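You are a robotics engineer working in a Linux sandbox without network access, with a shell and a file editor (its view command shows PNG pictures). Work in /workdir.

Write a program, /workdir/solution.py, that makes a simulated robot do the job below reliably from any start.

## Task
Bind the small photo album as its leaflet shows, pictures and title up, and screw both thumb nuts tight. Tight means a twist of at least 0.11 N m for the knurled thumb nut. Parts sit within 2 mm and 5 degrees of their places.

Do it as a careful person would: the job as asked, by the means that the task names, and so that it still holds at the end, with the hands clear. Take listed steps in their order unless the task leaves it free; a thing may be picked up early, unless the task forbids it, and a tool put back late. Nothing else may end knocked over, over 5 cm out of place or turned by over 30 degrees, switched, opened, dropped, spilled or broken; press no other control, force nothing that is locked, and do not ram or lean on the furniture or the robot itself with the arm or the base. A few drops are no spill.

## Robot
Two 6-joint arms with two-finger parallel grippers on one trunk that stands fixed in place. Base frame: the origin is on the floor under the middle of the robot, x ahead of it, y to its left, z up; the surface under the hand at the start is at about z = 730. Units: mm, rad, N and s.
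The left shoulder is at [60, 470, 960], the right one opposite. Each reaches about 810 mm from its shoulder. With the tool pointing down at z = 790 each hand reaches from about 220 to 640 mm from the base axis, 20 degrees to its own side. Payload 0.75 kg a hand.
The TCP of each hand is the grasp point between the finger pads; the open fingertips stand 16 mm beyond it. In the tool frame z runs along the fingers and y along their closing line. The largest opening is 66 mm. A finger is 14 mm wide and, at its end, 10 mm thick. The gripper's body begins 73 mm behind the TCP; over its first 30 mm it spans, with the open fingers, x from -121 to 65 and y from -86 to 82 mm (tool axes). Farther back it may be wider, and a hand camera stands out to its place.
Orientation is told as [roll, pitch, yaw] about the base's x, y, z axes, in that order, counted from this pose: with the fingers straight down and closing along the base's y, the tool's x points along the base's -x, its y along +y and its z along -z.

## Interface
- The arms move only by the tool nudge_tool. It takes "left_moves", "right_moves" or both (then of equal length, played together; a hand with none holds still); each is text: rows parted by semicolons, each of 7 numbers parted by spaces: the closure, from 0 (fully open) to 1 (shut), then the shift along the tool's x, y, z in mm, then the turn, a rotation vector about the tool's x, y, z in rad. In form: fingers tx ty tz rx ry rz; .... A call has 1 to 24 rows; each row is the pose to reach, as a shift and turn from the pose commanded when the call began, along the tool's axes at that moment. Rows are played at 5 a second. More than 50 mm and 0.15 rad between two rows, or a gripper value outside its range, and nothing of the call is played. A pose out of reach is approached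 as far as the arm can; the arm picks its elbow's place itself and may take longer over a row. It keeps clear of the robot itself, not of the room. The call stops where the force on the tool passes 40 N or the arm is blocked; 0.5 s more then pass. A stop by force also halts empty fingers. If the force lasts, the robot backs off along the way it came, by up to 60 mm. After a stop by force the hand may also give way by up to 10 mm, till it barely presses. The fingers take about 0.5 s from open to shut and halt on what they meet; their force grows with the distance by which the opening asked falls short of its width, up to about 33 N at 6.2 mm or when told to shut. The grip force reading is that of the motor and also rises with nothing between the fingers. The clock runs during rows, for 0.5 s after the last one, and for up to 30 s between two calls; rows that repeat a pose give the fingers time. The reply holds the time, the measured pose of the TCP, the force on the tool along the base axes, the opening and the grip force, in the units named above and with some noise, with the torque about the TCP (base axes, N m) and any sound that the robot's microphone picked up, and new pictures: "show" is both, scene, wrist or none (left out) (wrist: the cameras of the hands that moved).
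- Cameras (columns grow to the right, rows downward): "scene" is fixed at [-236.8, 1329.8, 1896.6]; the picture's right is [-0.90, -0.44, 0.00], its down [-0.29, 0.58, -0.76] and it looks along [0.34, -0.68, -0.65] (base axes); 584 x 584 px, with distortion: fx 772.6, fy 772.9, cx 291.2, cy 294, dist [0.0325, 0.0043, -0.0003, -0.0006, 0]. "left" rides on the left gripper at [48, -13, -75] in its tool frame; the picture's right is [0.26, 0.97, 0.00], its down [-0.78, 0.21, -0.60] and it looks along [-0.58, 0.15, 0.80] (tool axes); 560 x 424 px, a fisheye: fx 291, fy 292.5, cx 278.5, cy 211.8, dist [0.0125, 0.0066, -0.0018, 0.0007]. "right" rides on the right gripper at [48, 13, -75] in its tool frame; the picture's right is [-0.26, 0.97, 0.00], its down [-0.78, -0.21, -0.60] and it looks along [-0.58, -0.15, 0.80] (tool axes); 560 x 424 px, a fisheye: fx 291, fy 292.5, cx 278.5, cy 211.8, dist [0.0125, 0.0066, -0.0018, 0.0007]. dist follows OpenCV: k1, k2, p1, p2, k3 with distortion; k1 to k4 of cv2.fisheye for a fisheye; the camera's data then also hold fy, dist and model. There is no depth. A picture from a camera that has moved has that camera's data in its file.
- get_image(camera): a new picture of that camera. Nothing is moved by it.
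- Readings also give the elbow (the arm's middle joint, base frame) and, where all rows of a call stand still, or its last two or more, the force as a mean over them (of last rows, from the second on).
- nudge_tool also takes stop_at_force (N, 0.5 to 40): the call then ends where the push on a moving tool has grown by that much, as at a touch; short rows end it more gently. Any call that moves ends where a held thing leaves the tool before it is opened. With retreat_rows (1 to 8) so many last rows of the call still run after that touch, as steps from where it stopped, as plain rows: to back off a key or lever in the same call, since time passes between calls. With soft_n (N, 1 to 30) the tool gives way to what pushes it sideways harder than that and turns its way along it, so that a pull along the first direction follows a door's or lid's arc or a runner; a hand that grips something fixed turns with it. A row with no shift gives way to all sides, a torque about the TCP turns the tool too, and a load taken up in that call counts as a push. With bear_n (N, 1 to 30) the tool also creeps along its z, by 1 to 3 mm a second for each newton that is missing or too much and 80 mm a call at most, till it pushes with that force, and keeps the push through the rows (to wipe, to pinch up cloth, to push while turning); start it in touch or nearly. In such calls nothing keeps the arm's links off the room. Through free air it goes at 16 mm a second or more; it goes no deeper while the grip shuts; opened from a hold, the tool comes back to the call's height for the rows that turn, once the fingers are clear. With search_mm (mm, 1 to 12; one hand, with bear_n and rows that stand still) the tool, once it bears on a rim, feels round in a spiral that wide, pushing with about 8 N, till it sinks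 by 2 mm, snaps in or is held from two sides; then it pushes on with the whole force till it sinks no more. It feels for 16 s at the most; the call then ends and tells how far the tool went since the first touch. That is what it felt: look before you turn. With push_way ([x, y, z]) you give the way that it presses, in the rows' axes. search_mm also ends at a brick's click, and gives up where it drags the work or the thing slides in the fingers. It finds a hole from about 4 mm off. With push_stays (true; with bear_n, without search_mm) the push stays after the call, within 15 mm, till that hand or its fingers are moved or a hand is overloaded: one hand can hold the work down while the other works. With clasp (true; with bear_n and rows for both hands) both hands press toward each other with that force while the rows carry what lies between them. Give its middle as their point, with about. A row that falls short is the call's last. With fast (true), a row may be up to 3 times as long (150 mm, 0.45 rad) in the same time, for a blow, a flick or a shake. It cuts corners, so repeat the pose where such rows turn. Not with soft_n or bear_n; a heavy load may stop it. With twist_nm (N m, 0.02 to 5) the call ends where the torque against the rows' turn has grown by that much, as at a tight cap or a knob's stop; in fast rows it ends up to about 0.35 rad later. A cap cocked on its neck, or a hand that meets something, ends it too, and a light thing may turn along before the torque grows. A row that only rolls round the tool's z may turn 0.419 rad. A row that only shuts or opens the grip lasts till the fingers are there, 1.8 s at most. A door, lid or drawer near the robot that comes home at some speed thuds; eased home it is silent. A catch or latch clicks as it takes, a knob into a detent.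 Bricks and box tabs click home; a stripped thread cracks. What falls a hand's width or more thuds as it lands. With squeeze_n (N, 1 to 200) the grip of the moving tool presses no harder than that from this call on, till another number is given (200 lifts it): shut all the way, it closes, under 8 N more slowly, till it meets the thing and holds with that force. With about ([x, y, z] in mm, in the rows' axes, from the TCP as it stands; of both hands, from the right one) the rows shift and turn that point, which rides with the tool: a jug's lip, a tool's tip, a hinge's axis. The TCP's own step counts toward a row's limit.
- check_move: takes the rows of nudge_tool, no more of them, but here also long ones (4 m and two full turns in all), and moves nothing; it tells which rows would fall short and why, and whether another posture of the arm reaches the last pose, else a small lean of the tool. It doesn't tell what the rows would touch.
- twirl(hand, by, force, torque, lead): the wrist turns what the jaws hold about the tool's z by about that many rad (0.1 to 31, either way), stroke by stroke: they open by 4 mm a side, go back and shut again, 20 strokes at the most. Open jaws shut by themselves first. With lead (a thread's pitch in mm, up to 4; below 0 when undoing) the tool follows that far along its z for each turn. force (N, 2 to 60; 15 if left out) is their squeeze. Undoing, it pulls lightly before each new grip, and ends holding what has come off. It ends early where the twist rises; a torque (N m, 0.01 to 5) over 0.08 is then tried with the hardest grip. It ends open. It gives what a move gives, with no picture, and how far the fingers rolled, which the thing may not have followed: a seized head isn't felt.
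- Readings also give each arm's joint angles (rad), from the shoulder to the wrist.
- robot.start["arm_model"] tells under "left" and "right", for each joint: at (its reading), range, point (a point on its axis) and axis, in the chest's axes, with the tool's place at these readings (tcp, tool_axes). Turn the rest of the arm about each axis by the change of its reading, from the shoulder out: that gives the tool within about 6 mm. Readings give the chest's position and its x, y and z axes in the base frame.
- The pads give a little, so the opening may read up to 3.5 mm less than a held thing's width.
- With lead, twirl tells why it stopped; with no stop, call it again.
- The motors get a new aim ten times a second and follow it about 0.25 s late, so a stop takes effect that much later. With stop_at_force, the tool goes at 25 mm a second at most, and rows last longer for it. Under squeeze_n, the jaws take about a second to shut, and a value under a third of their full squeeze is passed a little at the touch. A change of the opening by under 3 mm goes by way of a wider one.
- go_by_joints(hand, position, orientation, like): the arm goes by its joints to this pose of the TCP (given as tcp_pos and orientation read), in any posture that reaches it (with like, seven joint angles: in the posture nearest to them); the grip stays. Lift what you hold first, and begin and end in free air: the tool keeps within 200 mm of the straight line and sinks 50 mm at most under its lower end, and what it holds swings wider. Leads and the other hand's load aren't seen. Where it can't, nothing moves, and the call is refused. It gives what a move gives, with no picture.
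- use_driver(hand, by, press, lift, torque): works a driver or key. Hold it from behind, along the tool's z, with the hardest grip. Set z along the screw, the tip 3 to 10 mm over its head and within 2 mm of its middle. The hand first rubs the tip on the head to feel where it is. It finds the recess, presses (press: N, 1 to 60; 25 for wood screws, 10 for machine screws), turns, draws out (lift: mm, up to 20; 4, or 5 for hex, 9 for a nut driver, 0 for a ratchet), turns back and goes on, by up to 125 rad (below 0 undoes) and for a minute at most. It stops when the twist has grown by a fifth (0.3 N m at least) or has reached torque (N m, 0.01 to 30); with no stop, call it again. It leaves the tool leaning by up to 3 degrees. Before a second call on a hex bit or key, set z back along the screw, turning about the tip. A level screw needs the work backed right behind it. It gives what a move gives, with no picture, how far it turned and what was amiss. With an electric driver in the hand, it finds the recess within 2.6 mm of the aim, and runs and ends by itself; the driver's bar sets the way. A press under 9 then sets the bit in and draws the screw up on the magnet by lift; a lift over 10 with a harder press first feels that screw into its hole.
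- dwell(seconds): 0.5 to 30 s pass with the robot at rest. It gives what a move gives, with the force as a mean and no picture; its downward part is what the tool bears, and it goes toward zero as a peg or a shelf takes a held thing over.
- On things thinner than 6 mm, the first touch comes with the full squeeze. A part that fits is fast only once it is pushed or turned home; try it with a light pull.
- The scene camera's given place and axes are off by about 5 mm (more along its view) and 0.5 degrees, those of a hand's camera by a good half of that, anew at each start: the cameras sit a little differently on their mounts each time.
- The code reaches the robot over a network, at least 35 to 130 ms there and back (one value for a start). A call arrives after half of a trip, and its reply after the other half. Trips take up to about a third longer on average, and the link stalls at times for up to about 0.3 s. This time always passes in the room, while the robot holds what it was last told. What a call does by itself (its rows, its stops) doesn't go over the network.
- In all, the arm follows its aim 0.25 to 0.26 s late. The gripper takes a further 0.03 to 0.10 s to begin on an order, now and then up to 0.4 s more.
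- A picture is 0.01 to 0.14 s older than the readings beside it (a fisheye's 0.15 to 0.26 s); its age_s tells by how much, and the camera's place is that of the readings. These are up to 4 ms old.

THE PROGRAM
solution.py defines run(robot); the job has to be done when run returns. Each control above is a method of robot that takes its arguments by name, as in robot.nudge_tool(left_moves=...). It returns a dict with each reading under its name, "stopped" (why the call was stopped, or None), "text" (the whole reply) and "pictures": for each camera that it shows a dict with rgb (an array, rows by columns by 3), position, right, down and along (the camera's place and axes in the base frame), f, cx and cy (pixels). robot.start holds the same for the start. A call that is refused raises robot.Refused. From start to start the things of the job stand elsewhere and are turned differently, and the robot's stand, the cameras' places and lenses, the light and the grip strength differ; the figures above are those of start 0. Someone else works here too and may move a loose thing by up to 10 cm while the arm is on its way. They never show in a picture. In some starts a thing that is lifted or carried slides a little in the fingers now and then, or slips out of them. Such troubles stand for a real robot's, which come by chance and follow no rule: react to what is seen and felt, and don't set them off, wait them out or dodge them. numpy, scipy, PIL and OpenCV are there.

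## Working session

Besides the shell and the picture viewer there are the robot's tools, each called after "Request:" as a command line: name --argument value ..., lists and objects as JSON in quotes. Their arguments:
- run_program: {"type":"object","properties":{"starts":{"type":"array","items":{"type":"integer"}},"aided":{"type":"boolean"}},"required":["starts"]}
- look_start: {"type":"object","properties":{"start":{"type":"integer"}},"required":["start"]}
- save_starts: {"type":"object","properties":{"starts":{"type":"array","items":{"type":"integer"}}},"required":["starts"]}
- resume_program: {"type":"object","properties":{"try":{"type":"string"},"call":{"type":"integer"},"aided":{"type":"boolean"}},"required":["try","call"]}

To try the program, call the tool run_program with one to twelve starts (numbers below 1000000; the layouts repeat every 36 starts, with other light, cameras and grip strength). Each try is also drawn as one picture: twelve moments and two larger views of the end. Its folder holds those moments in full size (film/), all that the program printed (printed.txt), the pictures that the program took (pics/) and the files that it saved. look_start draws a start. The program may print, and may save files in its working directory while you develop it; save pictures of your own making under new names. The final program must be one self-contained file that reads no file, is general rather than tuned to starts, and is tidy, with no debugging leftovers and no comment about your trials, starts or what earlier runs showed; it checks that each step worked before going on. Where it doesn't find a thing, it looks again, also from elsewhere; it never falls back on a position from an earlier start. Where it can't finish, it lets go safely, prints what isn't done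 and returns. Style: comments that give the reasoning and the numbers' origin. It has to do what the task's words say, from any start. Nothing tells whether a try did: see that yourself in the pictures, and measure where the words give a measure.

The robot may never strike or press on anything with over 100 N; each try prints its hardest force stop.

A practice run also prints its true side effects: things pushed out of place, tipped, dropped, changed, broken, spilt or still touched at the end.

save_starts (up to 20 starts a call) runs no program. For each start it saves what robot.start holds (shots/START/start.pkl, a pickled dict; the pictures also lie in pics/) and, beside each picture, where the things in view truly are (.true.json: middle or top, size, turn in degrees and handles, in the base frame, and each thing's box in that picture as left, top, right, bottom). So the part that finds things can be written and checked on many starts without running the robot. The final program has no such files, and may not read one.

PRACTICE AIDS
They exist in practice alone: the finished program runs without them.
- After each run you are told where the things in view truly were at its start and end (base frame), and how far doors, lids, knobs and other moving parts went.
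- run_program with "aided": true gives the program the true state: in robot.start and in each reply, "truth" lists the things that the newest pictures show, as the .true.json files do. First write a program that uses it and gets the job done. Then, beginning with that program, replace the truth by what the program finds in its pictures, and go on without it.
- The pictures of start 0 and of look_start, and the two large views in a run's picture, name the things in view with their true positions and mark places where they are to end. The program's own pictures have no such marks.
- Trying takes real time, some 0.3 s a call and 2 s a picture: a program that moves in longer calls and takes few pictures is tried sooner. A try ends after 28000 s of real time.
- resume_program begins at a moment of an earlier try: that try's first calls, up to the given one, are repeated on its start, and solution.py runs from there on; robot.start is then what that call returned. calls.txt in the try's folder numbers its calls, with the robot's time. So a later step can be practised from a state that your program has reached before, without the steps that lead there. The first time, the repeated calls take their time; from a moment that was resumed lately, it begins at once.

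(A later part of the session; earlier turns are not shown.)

```bash
cd /workdir; wc -l src/*.py; cat src/g_arm.py
```

```text
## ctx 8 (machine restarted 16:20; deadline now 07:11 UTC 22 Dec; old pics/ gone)
Wrote: screw (2 torque stops, 0.125), Pull stations along axis, shortfall -> Stopped, rider check, work/leave. src_023 = copy of sources before that.
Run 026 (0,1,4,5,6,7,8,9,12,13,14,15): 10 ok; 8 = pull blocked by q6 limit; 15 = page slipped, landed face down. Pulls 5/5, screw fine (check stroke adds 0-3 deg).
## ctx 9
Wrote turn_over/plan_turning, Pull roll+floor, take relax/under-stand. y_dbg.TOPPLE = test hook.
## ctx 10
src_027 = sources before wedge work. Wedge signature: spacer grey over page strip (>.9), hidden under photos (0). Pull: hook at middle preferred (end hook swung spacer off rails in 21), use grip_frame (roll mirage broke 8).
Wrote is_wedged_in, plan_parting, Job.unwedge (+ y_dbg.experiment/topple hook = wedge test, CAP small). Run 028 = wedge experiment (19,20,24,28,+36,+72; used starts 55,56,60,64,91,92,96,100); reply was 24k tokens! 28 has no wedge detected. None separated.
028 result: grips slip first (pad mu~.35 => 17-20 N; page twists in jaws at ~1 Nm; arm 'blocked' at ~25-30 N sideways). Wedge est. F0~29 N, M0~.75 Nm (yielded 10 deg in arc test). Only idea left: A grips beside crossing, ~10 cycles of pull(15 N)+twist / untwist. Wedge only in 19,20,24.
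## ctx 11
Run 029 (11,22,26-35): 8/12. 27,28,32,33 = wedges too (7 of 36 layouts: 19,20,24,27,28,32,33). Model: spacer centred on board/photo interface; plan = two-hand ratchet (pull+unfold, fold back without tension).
    85 src/a_geometry.py
   123 src/b_kinematics.py
   189 src/c_camera.py
   147 src/d_shapes.py
   236 src/e_fitting.py
    67 src/f_calibration.py
   252 src/g_arm.py
   368 src/h_scene.py
   387 src/i_planning.py
   103 src/j_survey.py
   490 src/k_job.py
   170 src/y_dbg.py
  2617 total
# ------------------------------------------------------------------------------------ the arms

TRAVEL_HEIGHT = 875.0       # of the TCP: what it holds clears the robot's stand and the posts
# While a joint turns backward or forward, its aim leads it by about this much (rad), against its
# friction and the arm's weight; the shoulder's lead also grows with its load. These are first
# values, and each arm learns its own as it moves.
LEADS = np.array([[-2.5, -16, -12.5, -2, -3, -2], [2.5, 4, 2, 2, 3, 3]]) / 1000
LEADS_PER_LOAD = np.array([[0, -12, 0, 0, 0, 0], [0, -3, 0, 0, 0, 0]]) / 1000
LEAST_STEPS = np.array([1, 2, 3, 1, 1, 1]) / 1000       # a joint sticks or overshoots below these
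STIFFNESS = np.array([120, 250, 300, 45, 160, 15]) * 1000.0     # N mm for each rad of lead, measured


class Setback(Exception):
    """A step didn't work out as planned; the job looks afresh and tries again."""


class Stopped(Setback):
    """The robot ended a move by itself; where it then aims is no longer known."""


def tool_pose(x, y, z, yaw, tilt=0.0):
    """Fingers down, the camera toward the yaw; a tilt lowers the camera's side."""
    return flat_pose(x, y, z, yaw + np.pi) @ pose(rotation=FINGERS_DOWN @ turn((0, -tilt, 0)))


def backed(tool, distance):
    """The tool drawn back upward, but in the plane between its fingers if it leans sideways."""
    return pose(unit((0, 0, 1) - tool[2, 1] * tool[:3, 1]) * distance) @ tool


def command(moves, **options):
    """Plays, in one call, a row for each of the joints' aims that `moves` gives for an arm."""
    rows = {arm.side + "_moves": ";".join(
        " ".join(f"{number:.5f}" for number in (arm.closure, *step)) for step in arm.steps_to(aims))
        for arm, aims in moves.items()}
    reply = next(iter(moves)).robot.nudge_tool(**rows, **options)
    stop = reply["stopped"] or "out of reach" in reply["text"] and "out of reach"
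    for arm, aims in moves.items():
        arm.read(reply)
        arm.aim = arm.neutral if stop else aims[-1]
        record(arm, 'play', reply)  # dbg
    if stop:
        raise Stopped(f"the arm was {stop}")
    return reply


class Arm:
    """Moves one hand to true poses, allowing for the arm's errors, its sag and its friction."""

    def __init__(self, robot, side):
        self.robot, self.side = robot, side
        self.kinematics = Kinematics(robot.start, side)
        self.read(robot.start)
        self.aim, self.learnt, self.lessons = self.joints, LEADS.copy(), np.zeros((2, 6))
        self.closure, self.cast = 0.0, None

    def read(self, reply):
        # The tool's pose is read more finely than the joints are, so they are taken from it.
        rotation = Rotation.from_euler("xyz", reply[self.side + "_orientation"]).as_matrix()
        reading = pose(reply[self.side + "_tcp_pos"], rotation @ FINGERS_DOWN)
        joints = np.array(reply[self.side + "_joint angles"])[JOINTS]
        finer = self.kinematics.joints_for_reading(reading, joints)
        self.joints = joints if finer is None else finer
        self.opening = reply[self.side + "_gripper_width"]

    @property
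    def tool(self):
        return self.kinematics.true_pose(self.joints)

    def leads(self, joints):
        return self.learnt + LEADS_PER_LOAD * self.kinematics.loads(joints)[0]

    @property
    def neutral(self):
        """The aims at which the joints press on nothing and their friction alone holds them."""
        return self.joints + self.leads(self.joints).mean(0)

    def reaches(self, *places):
        return all(self.kinematics.joints_for(place) is not None for place in places)

    def joints_for(self, place):
        joints = self.kinematics.joints_for(place)
        if joints is None:
            raise Setback(f"the {self.side} hand can't reach {place[:3, 3].round()}")
        return joints

    def joints_along(self, places):
        """The readings that take the tool through poses, each of them near the one before."""
        path, last = [], self.joints
        for place in places:
            last = self.kinematics.joints_for_reading(place, last)
            if last is None:
                raise Setback(f"the {self.side} hand can't reach {place[:3, 3].round()}")
            path.append(last - self.kinematics.slack(last, self.kinematics.errors))
        return path

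    def strain(self, joints, force, point):
        """By how much more the aims must lead for the hand to exert a force at a point."""
        tool, jacobian = self.kinematics.jacobian(joints)
        return np.r_[force, np.cross(point - tool[:3, 3], force)] @ jacobian / STIFFNESS

    def steps_to(self, aims):
        """Rows count from the last command."""
        start = self.kinematics.read_pose(self.aim)
        return [step_between(start, self.kinematics.read_pose(aim)) for aim in aims]

    def play(self, aims, **options):
        """Commands the joints' aims. A call takes 24 rows, and their turns are under a half turn."""
        while len(aims):
            count = np.cumprod([np.linalg.norm(step[3:]) < 3 for step in self.steps_to(aims[:24])]).sum()
            reply, aims = command({self: aims[:count]}, **options), aims[count:]
        return reply

    def take_aim(self):
        """Commands the arm to stay where it stands, so that its last command is known again."""
        self.aim = self.neutral
        reading = self.kinematics.read_pose(self.aim)
        orientation = Rotation.from_matrix(reading[:3, :3] @ FINGERS_DOWN).as_euler("xyz")
        self.read(self.robot.go_by_joints(
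            hand=self.side, position=reading[:3, 3].tolist(), orientation=orientation.tolist(),
            like=np.insert(self.joints, 2, 0).tolist()))

    def follow(self, path, free=True):
        """Takes the joints along a path. Their aims first take up the friction, then lead them.

        `free` tells that the hand will touch nothing, so that the move shows the leads.
        """
        before, wanted = self.joints, path[-1] - self.joints
        way, lead = ((wanted > 0).astype(int), range(6)), self.aim - before
        usual = self.leads(path[-1])[way]
        # A joint that is still stuck under the usual lead needs more for a small step.
        stuck = free & ((lead - usual) * wanted > 0) & (abs(wanted) < 0.008)
        needed = np.where(abs(wanted) < LEAST_STEPS, self.aim - path[-1],
                          np.where(stuck, lead, usual))
        self.play([joints + lead + (needed - lead) * min(1.0, (row + 1) / 2)
                   for row, joints in enumerate([before, *path])])
        # Joints stick and slip, so one move tells little: the leads are a running mean.
        moved = free & ((self.joints - before) * np.sign(wanted) > 0.008)
        self.lessons[way] += moved
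        self.learnt[way] += (moved * np.clip(self.aim - self.joints - usual, -0.008, 0.008)
                             / np.minimum(self.lessons[way] + 2, 12))

    def relax(self):
        self.play([self.neutral] * 2)

    def trim(self, place, points, tolerance):
        """Brings points that ride with the tool over the spots where a pose would put them.

        The big joints stick and slip by more than a millimetre, so the wrist alone takes out a
        small miss. Returns how far the worst point still is off.
        """
        for left in range(6, -1, -1):
            tool, jacobian = self.kinematics.jacobian(self.joints)
            misses = (carry(place, points) - carry(self.tool, points))[:, :2]
            worst = np.linalg.norm(misses, axis=1).max()
            if worst < tolerance or not left:
                say('      trim', 6 - left, 'worst %.2f' % worst)  # dbg
                return worst
            if worst > 4:
                self.glide(place, 3)
                continue
            slopes = np.vstack([(jacobian[:3, 3:].T + np.cross(jacobian[3:, 3:].T, lever)).T[:2]
                                for lever in np.asarray(points) @ tool[:3, :3].T])
            step = np.linalg.solve(slopes.T @ slopes + 400 * np.eye(3), slopes.T @ misses.ravel())
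            self.follow([self.joints + np.r_[0, 0, 0, step] * share for share in self.eased(3)])

    @staticmethod
    def eased(rows):
        """Shares of a way that set off and arrive gently, at most 1.6 / rows apart."""
        rows = max(3, int(np.ceil(rows)))
        return (1 - np.cos(np.arange(1, rows + 1) * np.pi / rows)) / 2

    def glide(self, place, pace=20.0, free=True):
        """Goes straight to a pose nearby, at about `pace` mm a row.

        It goes slower where the joints turn by over 4 mrad a millimetre, or the arm would swing.
        """
        start = self.tool
        step = step_between(start, place)

        def path(shares):
            return self.joints_along(stepped(start, step * share) for share in shares)

        turns = abs(path((0.5, 1))[1] - self.joints)
        length = max(np.linalg.norm(step[:3]), turns[:3].max() / 0.004)
        rows = max(length / pace, np.linalg.norm(step[3:]) / 0.07)
        self.follow(path(self.eased(rows)), free)

    def sink(self, depth, pace):
        """Goes down from where the hand stands, so that a trim is kept, until it may touch."""
        self.glide(backed(self.tool, -depth), pace, free=False)

    def press(self, depth):
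        """Lowers the shoulder alone, which drags nothing sideways; returns how far the hand sank.

        A hand that is held up presses with about a newton for each millimetre that it is short.
        """
        height, lever = self.tool[2, 3], self.kinematics.jacobian(self.joints)[1][2, 1]
        step = np.eye(6)[1] * -depth / lever
        self.follow([self.joints + step * share for share in self.eased(3)], free=False)
        return height - self.tool[2, 3]

    def touch_down(self, steps):
        """Presses down in steps of 5 mm until the hand is held up; returns whether it was."""
        return any(self.press(5) < 1.0 for _ in range(steps))

    def roll(self, angle, pace=0.4, **options):
        """Turns the last joint alone, to an angle that counts anticlockwise from its middle."""
        goal = np.r_[self.aim[:5], angle * self.kinematics.unscrews]
        rows = int(abs(goal[5] - self.aim[5]) / pace) + 1
        return self.play([*np.linspace(self.aim, goal, rows + 1)[1:], goal], **options)

    def swing(self, goal):
        """Turns all joints evenly, which keeps a hand that points down at about its height."""
        way = [self.kinematics.read_pose(joints) for joints in np.linspace(self.joints, goal, 9)]
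        steps = np.array([step_between(*pair) for pair in itertools.pairwise(way)])
        rows = 8 * np.linalg.norm(steps.reshape(-1, 2, 3) / [[27], [0.082]], axis=2).max()
        self.follow([self.joints + (goal - self.joints) * share for share in self.eased(rows)])

    def rise(self):
        """Goes up, and forward too if the fingers have reached under the edge of the stand."""
        x, _, z = self.tool[:3, 3]
        if z < TRAVEL_HEIGHT - 10:
            self.glide(pose((max(0.0, 230 - x), 0, TRAVEL_HEIGHT - z)) @ self.tool)

    def travel(self, place):
        """Goes to a pose by way of the travelling height."""
        ways = [raised(place, max(0.0, TRAVEL_HEIGHT - less - place[2, 3])) for less in (0, 20, 40)]
        above = next((way for way in ways if self.reaches(way)), ways[0])
        goal = self.joints_for(above)
        self.rise()
        self.swing(goal)
        if above[2, 3] > place[2, 3]:
            self.glide(place)

    def park(self):
        """Draws the hand back to its own side, clear of the work and of the other arm."""
        side = np.sign(self.kinematics.shoulder[1])
        self.travel(tool_pose(330, side * 500, 980, np.pi))

    def grip(self, opening, **options):
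        self.closure = np.clip(1 - opening / FULL_OPENING, 0, 1)
        self.play([self.aim] * 3, **options)

    def look(self):
        """A picture, taken after the arm has had time to come to rest."""
        picture = self.play([self.aim] * 2, show="wrist")["pictures"][self.side]
        view = View(self.kinematics, picture, self.joints, self.opening)
        if self.cast is not None:
            view.balance(self.cast)
        record(self, 'look', view)  # dbg
        return view
```

```bash
cd /workdir; cat src/a_geometry.py src/b_kinematics.py src/y_dbg.py
```

```text
"""Bind the small photo album: stack its leaves on the two posts and tighten both thumb nuts.

The arms' readings are some millimetres and degrees off, and a hole clears a post by about half a
millimetre. So the program first learns the arms' errors from the hand cameras' pictures of the
parts, then measures every part on the table, in the hand and on the stack by fitting its known
edges to a picture. Units are mm, rad and N; a pose is a 4 x 4 matrix in the base frame.
"""
import contextlib
import functools
import itertools

import cv2
import numpy as np
from scipy.spatial.transform import Rotation


# ------------------------------------------------------------------------------------ geometry

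def turn(vector):
    """The rotation matrix of a rotation vector."""
    return cv2.Rodrigues(np.array(vector, float))[0]


def turn_of(matrix):
    """The rotation vector of a rotation matrix."""
    return Rotation.from_matrix(matrix).as_rotvec()


def unit(vector):
    return vector / np.linalg.norm(vector, axis=-1, keepdims=True)


def pose(shift=(0, 0, 0), rotation=(0, 0, 0)):
    """A pose from a shift and a rotation, which is a vector or a matrix."""
    result = np.eye(4)
    result[:3, :3] = turn(rotation) if np.ndim(rotation) == 1 else rotation
    result[:3, 3] = shift
    return result


def inverse(place):
    return pose(-place[:3, 3] @ place[:3, :3], place[:3, :3].T)


def carry(place, points):
    """Points given in a pose's own axes, in the axes that the pose is given in."""
    return np.asarray(points, float) @ place[:3, :3].T + place[:3, 3]


def step_between(start, end):
    """Shift and turn (six numbers) from one pose to another, along the axes of the first."""
    relative = inverse(start) @ end
    return np.r_[relative[:3, 3], turn_of(relative[:3, :3])]


def stepped(place, step):
    return place @ pose(step[:3], step[3:])


def raised(place, height):
    return pose((0, 0, height)) @ place


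def flat_pose(x, y, z, yaw):
    return pose((x, y, z), (0, 0, yaw))


def yaw_of(place):
    return np.arctan2(place[1, 0], place[0, 0])


def lean_of(place):
    """The angle between a pose's z axis and the vertical, whichever way it points."""
    return np.arccos(min(1.0, abs(place[2, 2])))


def spread(*sigmas):
    """A covariance from standard deviations."""
    return np.diag(np.square(np.array(sigmas, float)))


def grid(xs, ys, z=0.0):
    """All points (x, y, z) of a level grid, as an array of rows (y) by columns (x) by 3."""
    x, y = np.meshgrid(xs, ys)
    return np.dstack([x, y, np.full(x.shape, float(z))])
# ---------------------------------------------------------------------------------- kinematics

JOINTS = [0, 1, 3, 4, 5, 6]                 # the third of the seven readings is no real joint
FINGERS_DOWN = np.diag([-1.0, 1.0, -1.0])   # the tool's axes at roll = pitch = yaw = 0
WRIST_TO_TCP = 200.0
NEAREST, FARTHEST, STRETCHED = 200.0, 588.0, 606.0      # the wrist's distance from the shoulder

# The hand cameras' nominal places on the tool, from the robot's description.
CAMERA_MOUNT = {"left": pose((48, -13, -75), (-0.5435, -0.4184, 1.265)),
                "right": pose((48, 13, -75), (-0.4489, -0.5823, 1.760))}

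# An arm's errors: six joint offsets (rad), the bend of the four loaded joints under the arm's
# weight (rad at a lever of 300 mm), and the camera's shift and turn on its mount. The spreads
# follow the description: joints off by degrees, the camera by some 3 mm and 0.3 degrees.
ERROR_USUAL = np.r_[np.zeros(6), -0.0015, 0.01, -0.007, -0.005, np.zeros(6)]
ERROR_SIGMA = np.r_[0.02, 0.02, 0.02, 0.04, 0.03, 0.04, [0.004] * 4, 3, 3, 4, [0.003] * 3]


class Kinematics:
    """Turns joint readings into poses and back, as read or with the arm's errors taken out."""

    def __init__(self, start, side):
        model = start["arm_model"][side]
        chest = np.round(start["chest position"])
        self.side = side
        self.at = np.array(model["at"])[JOINTS]
        self.limits = np.array(model["range"])[JOINTS]
        self.points = np.array(model["point"])[JOINTS] + chest
        axes = np.array(model["axis"])[JOINTS]
        self.axes = axes / np.linalg.norm(axes, axis=1, keepdims=True)
        self.tool = pose(model["tcp"] + chest, turn_of(np.transpose(model["tool_axes"])))
        self.shoulder = self.points[1]
        self.unscrews = np.sign(self.axes[5, 2])    # the last joint's way; the arms are mirrored
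        self.errors = ERROR_USUAL.copy()

    def chain(self, joints):
        """The tool's pose as the robot would read it, and each joint's axis and point."""
        place, axes, points = np.eye(4), np.empty((6, 3)), np.empty((6, 3))
        for i in range(6):
            axes[i], points[i] = place[:3, :3] @ self.axes[i], carry(place, self.points[i])
            rotation = turn(self.axes[i] * (joints[i] - self.at[i]))
            place = place @ pose(self.points[i] - rotation @ self.points[i], rotation)
        return place @ self.tool, axes, points

    def read_pose(self, joints):
        return self.chain(joints)[0]

    def jacobian(self, joints):
        """How the tool shifts and turns along the base's axes with each joint."""
        tool, axes, points = self.chain(joints)
        return tool, np.hstack([np.cross(axes, tool[:3, 3] - points), axes]).T

    def joints_for_reading(self, place, seed):
        """The joints nearest to the seed that read as this pose; None if it is out of reach."""
        joints = np.array(seed, float)
        for _ in range(30):
            tool, jacobian = self.jacobian(joints)
            miss = np.r_[place[:3, 3] - tool[:3, 3], turn_of(place[:3, :3] @ tool[:3, :3].T)]
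            step = np.linalg.lstsq(jacobian, miss, rcond=None)[0]
            joints += step * min(1.0, 0.4 / max(abs(step).max(), 1e-9))
            if abs(step).max() < 1e-5:
                return joints
        return None

    def stretch(self, tools):
        """A cost for each pose of the tool; it grows, at last without end, as the elbow or the
        wrist comes straight. There the arm moves coarsely and misjudges forces."""
        wrist = tools[..., :3, 3] - WRIST_TO_TCP * tools[..., :3, 2] - self.shoulder
        distance, level = np.linalg.norm(wrist, axis=-1), unit(wrist[..., :2])
        slope = np.arcsin(wrist[..., 2] / distance) - np.arccos(np.minimum(distance / STRETCHED, 1))
        bend = np.arccos(np.cos(slope) * (level * tools[..., :2, 2]).sum(-1)
                         + np.sin(slope) * tools[..., 2, 2])
        costs = np.maximum(0, distance - 540) / 100 + (np.maximum(0, 0.9 - bend) / 0.25) ** 2
        return np.where((NEAREST + 15 < distance) & (distance < FARTHEST - 4), costs, np.inf)

    def joints_for(self, place):
        """The readings at which the tool truly stands at a pose; None if the arm can't take it."""
        def bearing(tool):
            wrist = carry(tool, (0, 0, -WRIST_TO_TCP)) - self.shoulder
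            return np.arctan2(wrist[1], wrist[0]), np.linalg.norm(wrist)

        azimuth, distance = bearing(place)
        if not NEAREST < distance < FARTHEST:
            return None
        swing = azimuth - bearing(self.tool)[0]
        joints = np.array([self.at[0] + swing * self.axes[0, 2], 0.4, 1.2, 0, 1.5, self.at[5]])
        joints[5] += (yaw_of(place) - yaw_of(self.tool) - swing) * self.unscrews
        joints = self.joints_for_reading(place, joints)
        if joints is None:
            return None
        joints -= self.slack(joints, self.errors)
        joints[5] = (joints[5] + np.pi) % (2 * np.pi) - np.pi
        room = np.minimum(joints - self.limits[:, 0], self.limits[:, 1] - joints).min()
        return joints if room > 0.08 and joints[4] > 0.35 else None     # a straight wrist locks

    def loads(self, joints):
        """The arm's weight on the four joints that bear it, as levers in units of 300 mm."""
        tool, axes, points = self.chain(joints)

        def lever(joint, weight_at):
            arm = weight_at - points[joint]
            return (arm[0] * axes[joint, 1] - arm[1] * axes[joint, 0]) / 300

        hand, wrist = tool[:3, 3], points[4]
        return np.array([1.2 * lever(1, points[2]) + (lever(1, wrist) + lever(1, hand)) / 2,
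                         (lever(2, wrist) + lever(2, hand)) / 2, lever(3, hand), lever(4, hand)])

    def slack(self, joints, errors):
        """By how much each joint truly stands beyond its reading."""
        return errors[:6] + np.r_[0, errors[6:10] * self.loads(joints), 0]

    def true_pose(self, joints, errors=None):
        errors = self.errors if errors is None else errors
        return self.read_pose(joints + self.slack(joints, errors))

    def mount(self, errors=None):
        """The camera's pose in the tool's axes."""
        errors = self.errors if errors is None else errors
        nominal = CAMERA_MOUNT[self.side]
        return pose(nominal[:3, 3] + errors[10:13], nominal[:3, :3] @ turn(errors[13:]))

    def camera_pose(self, joints, errors=None):
        return self.true_pose(joints, errors) @ self.mount(errors)
import pickle, time, sys, os, types, io
LOG = []
LIVE = [None]


def say(*a):
    if LIVE[0] is None or LIVE[0].__dict__.get('offline'):
        print(*a)
    else:
        with open('say.txt', 'a') as f:
            print('[%d %.0fs]' % (LIVE[0].n, time.process_time()), *a, file=f)


CAP = 1250


def spy(arm, stroke):
    if 'truth' in arm.robot.start and stroke > 4:
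        r = arm.play([arm.aim] * 2, show='wrist')
        say('      spy', [(t['centre'], t['yaw']) for t in r['truth'] if 'nut' in t['name'] and t['centre'][2] > 770])


def record(arm, what, data):
    if what == 'play':
        arm.last = data
    elif what == 'look':
        data.number = LIVE[0].n
    elif what == 'follow':
        LOG.append(dict(n=LIVE[0].n, h=arm.side, aim=arm.aim, q=arm.joints, **data))


class Tap:
    """Logs the replies (without pictures' pixels) so that a try can be replayed offline."""
    def __init__(self, robot, n=0):
        self.robot, self.n, self.start, self.Refused = robot, n, robot.start, robot.Refused
        LIVE[0] = self
        np.set_printoptions(precision=2, suppress=True, linewidth=200)
        self.keep('start', {}, robot.start)

    def keep(self, name, args, reply):
        slim = dict(reply, pictures={k: {a: b for a, b in p.items() if a != 'rgb'} for k, p in (reply.get('pictures') or {}).items()})
        with open('calls.pkl', 'ab') as f:
            pickle.dump((self.n, name, args, slim), f)

    def __getattr__(self, name):
        def call(**args):
            reply = getattr(self.robot, name)(**args)
            self.n += 1
            self.keep(name, args, reply)
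            sounds = [l for l in reply['text'].split('\n') if 'sound' in l or 'heard' in l]
            if reply.get('stopped') or sounds:
                say('   !', name, str(reply.get('stopped'))[:150], sounds)
            return reply
        return call


def named():
    return {k: v for k, v in [(s.name, s) for s in globals().values() if isinstance(s, Shape)] + [(s.name, s) for s in PAGES]
            + [(k, v) for k, v in globals().items() if isinstance(v, type) and v.__module__ == Shape.__module__]}


def freeze(obj, path):
    names = {id(v): k for k, v in named().items()}

    class P(pickle.Pickler):
        def persistent_id(self, o):
            if o is LIVE[0]:
                return 'robot'
            if isinstance(o, np.ndarray) and o.shape[:2] == (424, 560):
                return 'picture'
            return names.get(id(o))
    with open(path, 'wb') as f:
        P(f).dump(obj)


def thaw(path):
    names = dict(named(), robot=LIVE[0], picture=None)

    class U(pickle.Unpickler):
        def persistent_load(self, k):
            return names[k]
    with open(path, 'rb') as f:
        return U(f).load()


def show(p):
    return np.r_[p[:3, 3], np.degrees(np.arctan2(p[2, 1], p[2, 2])), np.degrees(-np.arcsin(p[2, 0])), np.degrees(yaw_of(p))].round(1)


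def sb(a, b):
    s = step_between(a, b)
    return np.r_[s[:3], np.degrees(s[3:])].round(1)


def tell(scene, arms=None):
    if arms and not LIVE[0].__dict__.get('offline'):
        pickle.dump(([(a.kinematics.errors, a.cast) for a in arms], scene.jig), open('cal.pkl', 'wb'))
    say('  scene:', '; '.join('%s %s n%d' % (p.shape.name[:3], show(p.pose).round().astype(int).tolist(), p.support) for p in scene.parts),
        '| rests', [show(r)[[0, 1, 5]].round().astype(int).tolist() for r, _ in scene.rests])


def describe(p):
    if p is None:
        return 'None'
    g = inverse(p.part.pose) @ p.tool
    return '%s %s %s cost %.1f at %s n%d off %.0f tilt %.0f ask %.0f %s' % (
        type(p).__name__, p.part.shape.name, p.arm.side, p.cost, show(p.part.pose), p.part.support, carry(g, (0, 0, 16))[0] * -np.sign(g[1, 1]),
        np.degrees(tilt_of(p.tool)), np.degrees(g[2, 1]), 'lift %.1f %s' % (p.lift, 'direct' * p.direct) if isinstance(p, Grasp) else p.way)




def start_number():
    import re
    m = re.search(r'start(\d+)', os.getcwd())
    return int(m.group(1)) if m else 0


def topple(job):
    """wedge experiment: the wedged page is due first"""
    global CAP
    for part in job.scene.parts:
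        if job.scene.wedge_in(part):
            say('WEDGE', part.shape.name, show(inverse(part.pose) @ job.scene.wedge_in(part).pose))
            if start_number() % 36 in (19, 20, 24):
                LEAVES[0] = part.shape
                CAP = 170


def experiment(job, holder, helper, place, grasp, drawn, wedge):
    global CAP
    CAP = 0
    variant = start_number() // 36 % 3
    a0, b0 = holder.tool, helper.tool
    own = inverse(place)

    def log(tag):
        r = helper.last
        holder.read(r)
        rot = own[:3, :3]
        say('   ', tag, 'A', rot @ (holder.tool - a0)[:3, 3], np.degrees(rot @ turn_of(holder.tool[:3, :3] @ a0[:3, :3].T)), 'B', rot @ (helper.tool - b0)[:3, 3],
            np.degrees(rot @ turn_of(helper.tool[:3, :3] @ b0[:3, :3].T)), 'FA', rot @ r[holder.side + '_wrist_force'], 'FB', rot @ r[helper.side + '_wrist_force'], holder.opening, helper.opening)

    def go(target, tag, rows=5):
        q0, q1 = helper.aim, helper.joints_for(target)
        q1 = q1 + helper.leads(q1).mean(0)
        helper.play([q0 + (q1 - q0) * k / rows for k in range(1, rows + 1)] + [q1] * 2)
        log(tag)
    axis = unit((grasp - wedge)[:3, 3] * (1, 1, 0))
    way = axis if variant == 0 else unit((drawn - grasp)[:3, 3])
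    say('variant', variant, 'way', way)
    log('start')
    move = np.eye(4)
    if variant == 2:
        t = (-9 - wedge[1, 3]) / wedge[1, 0]
        pivot = carry(wedge, (t, 0, 0))
        way = unit((pivot - inverse(job.hold)[:3, 3]) * (1, 1, 0))
        angle = np.arctan2(np.cross(axis, way)[2], axis @ way)
        for k in range(1, 6):
            trial = pose(pivot) @ pose(rotation=(0, 0, angle * k / 6)) @ pose(-pivot)
            if not helper.reaches(place @ trial @ own @ b0):
                break
            move = trial
            go(place @ move @ own @ b0, 'arc %.0f' % np.degrees(angle * k / 6))
        helper.look()
    for d in (8, 16, 24, 35, 50, 70, 90, 110, 130):
        go(place @ pose(way * d) @ move @ own @ b0, 'pull %d' % d)
        if d in (50, 130):
            helper.look()
    holder.look()
```

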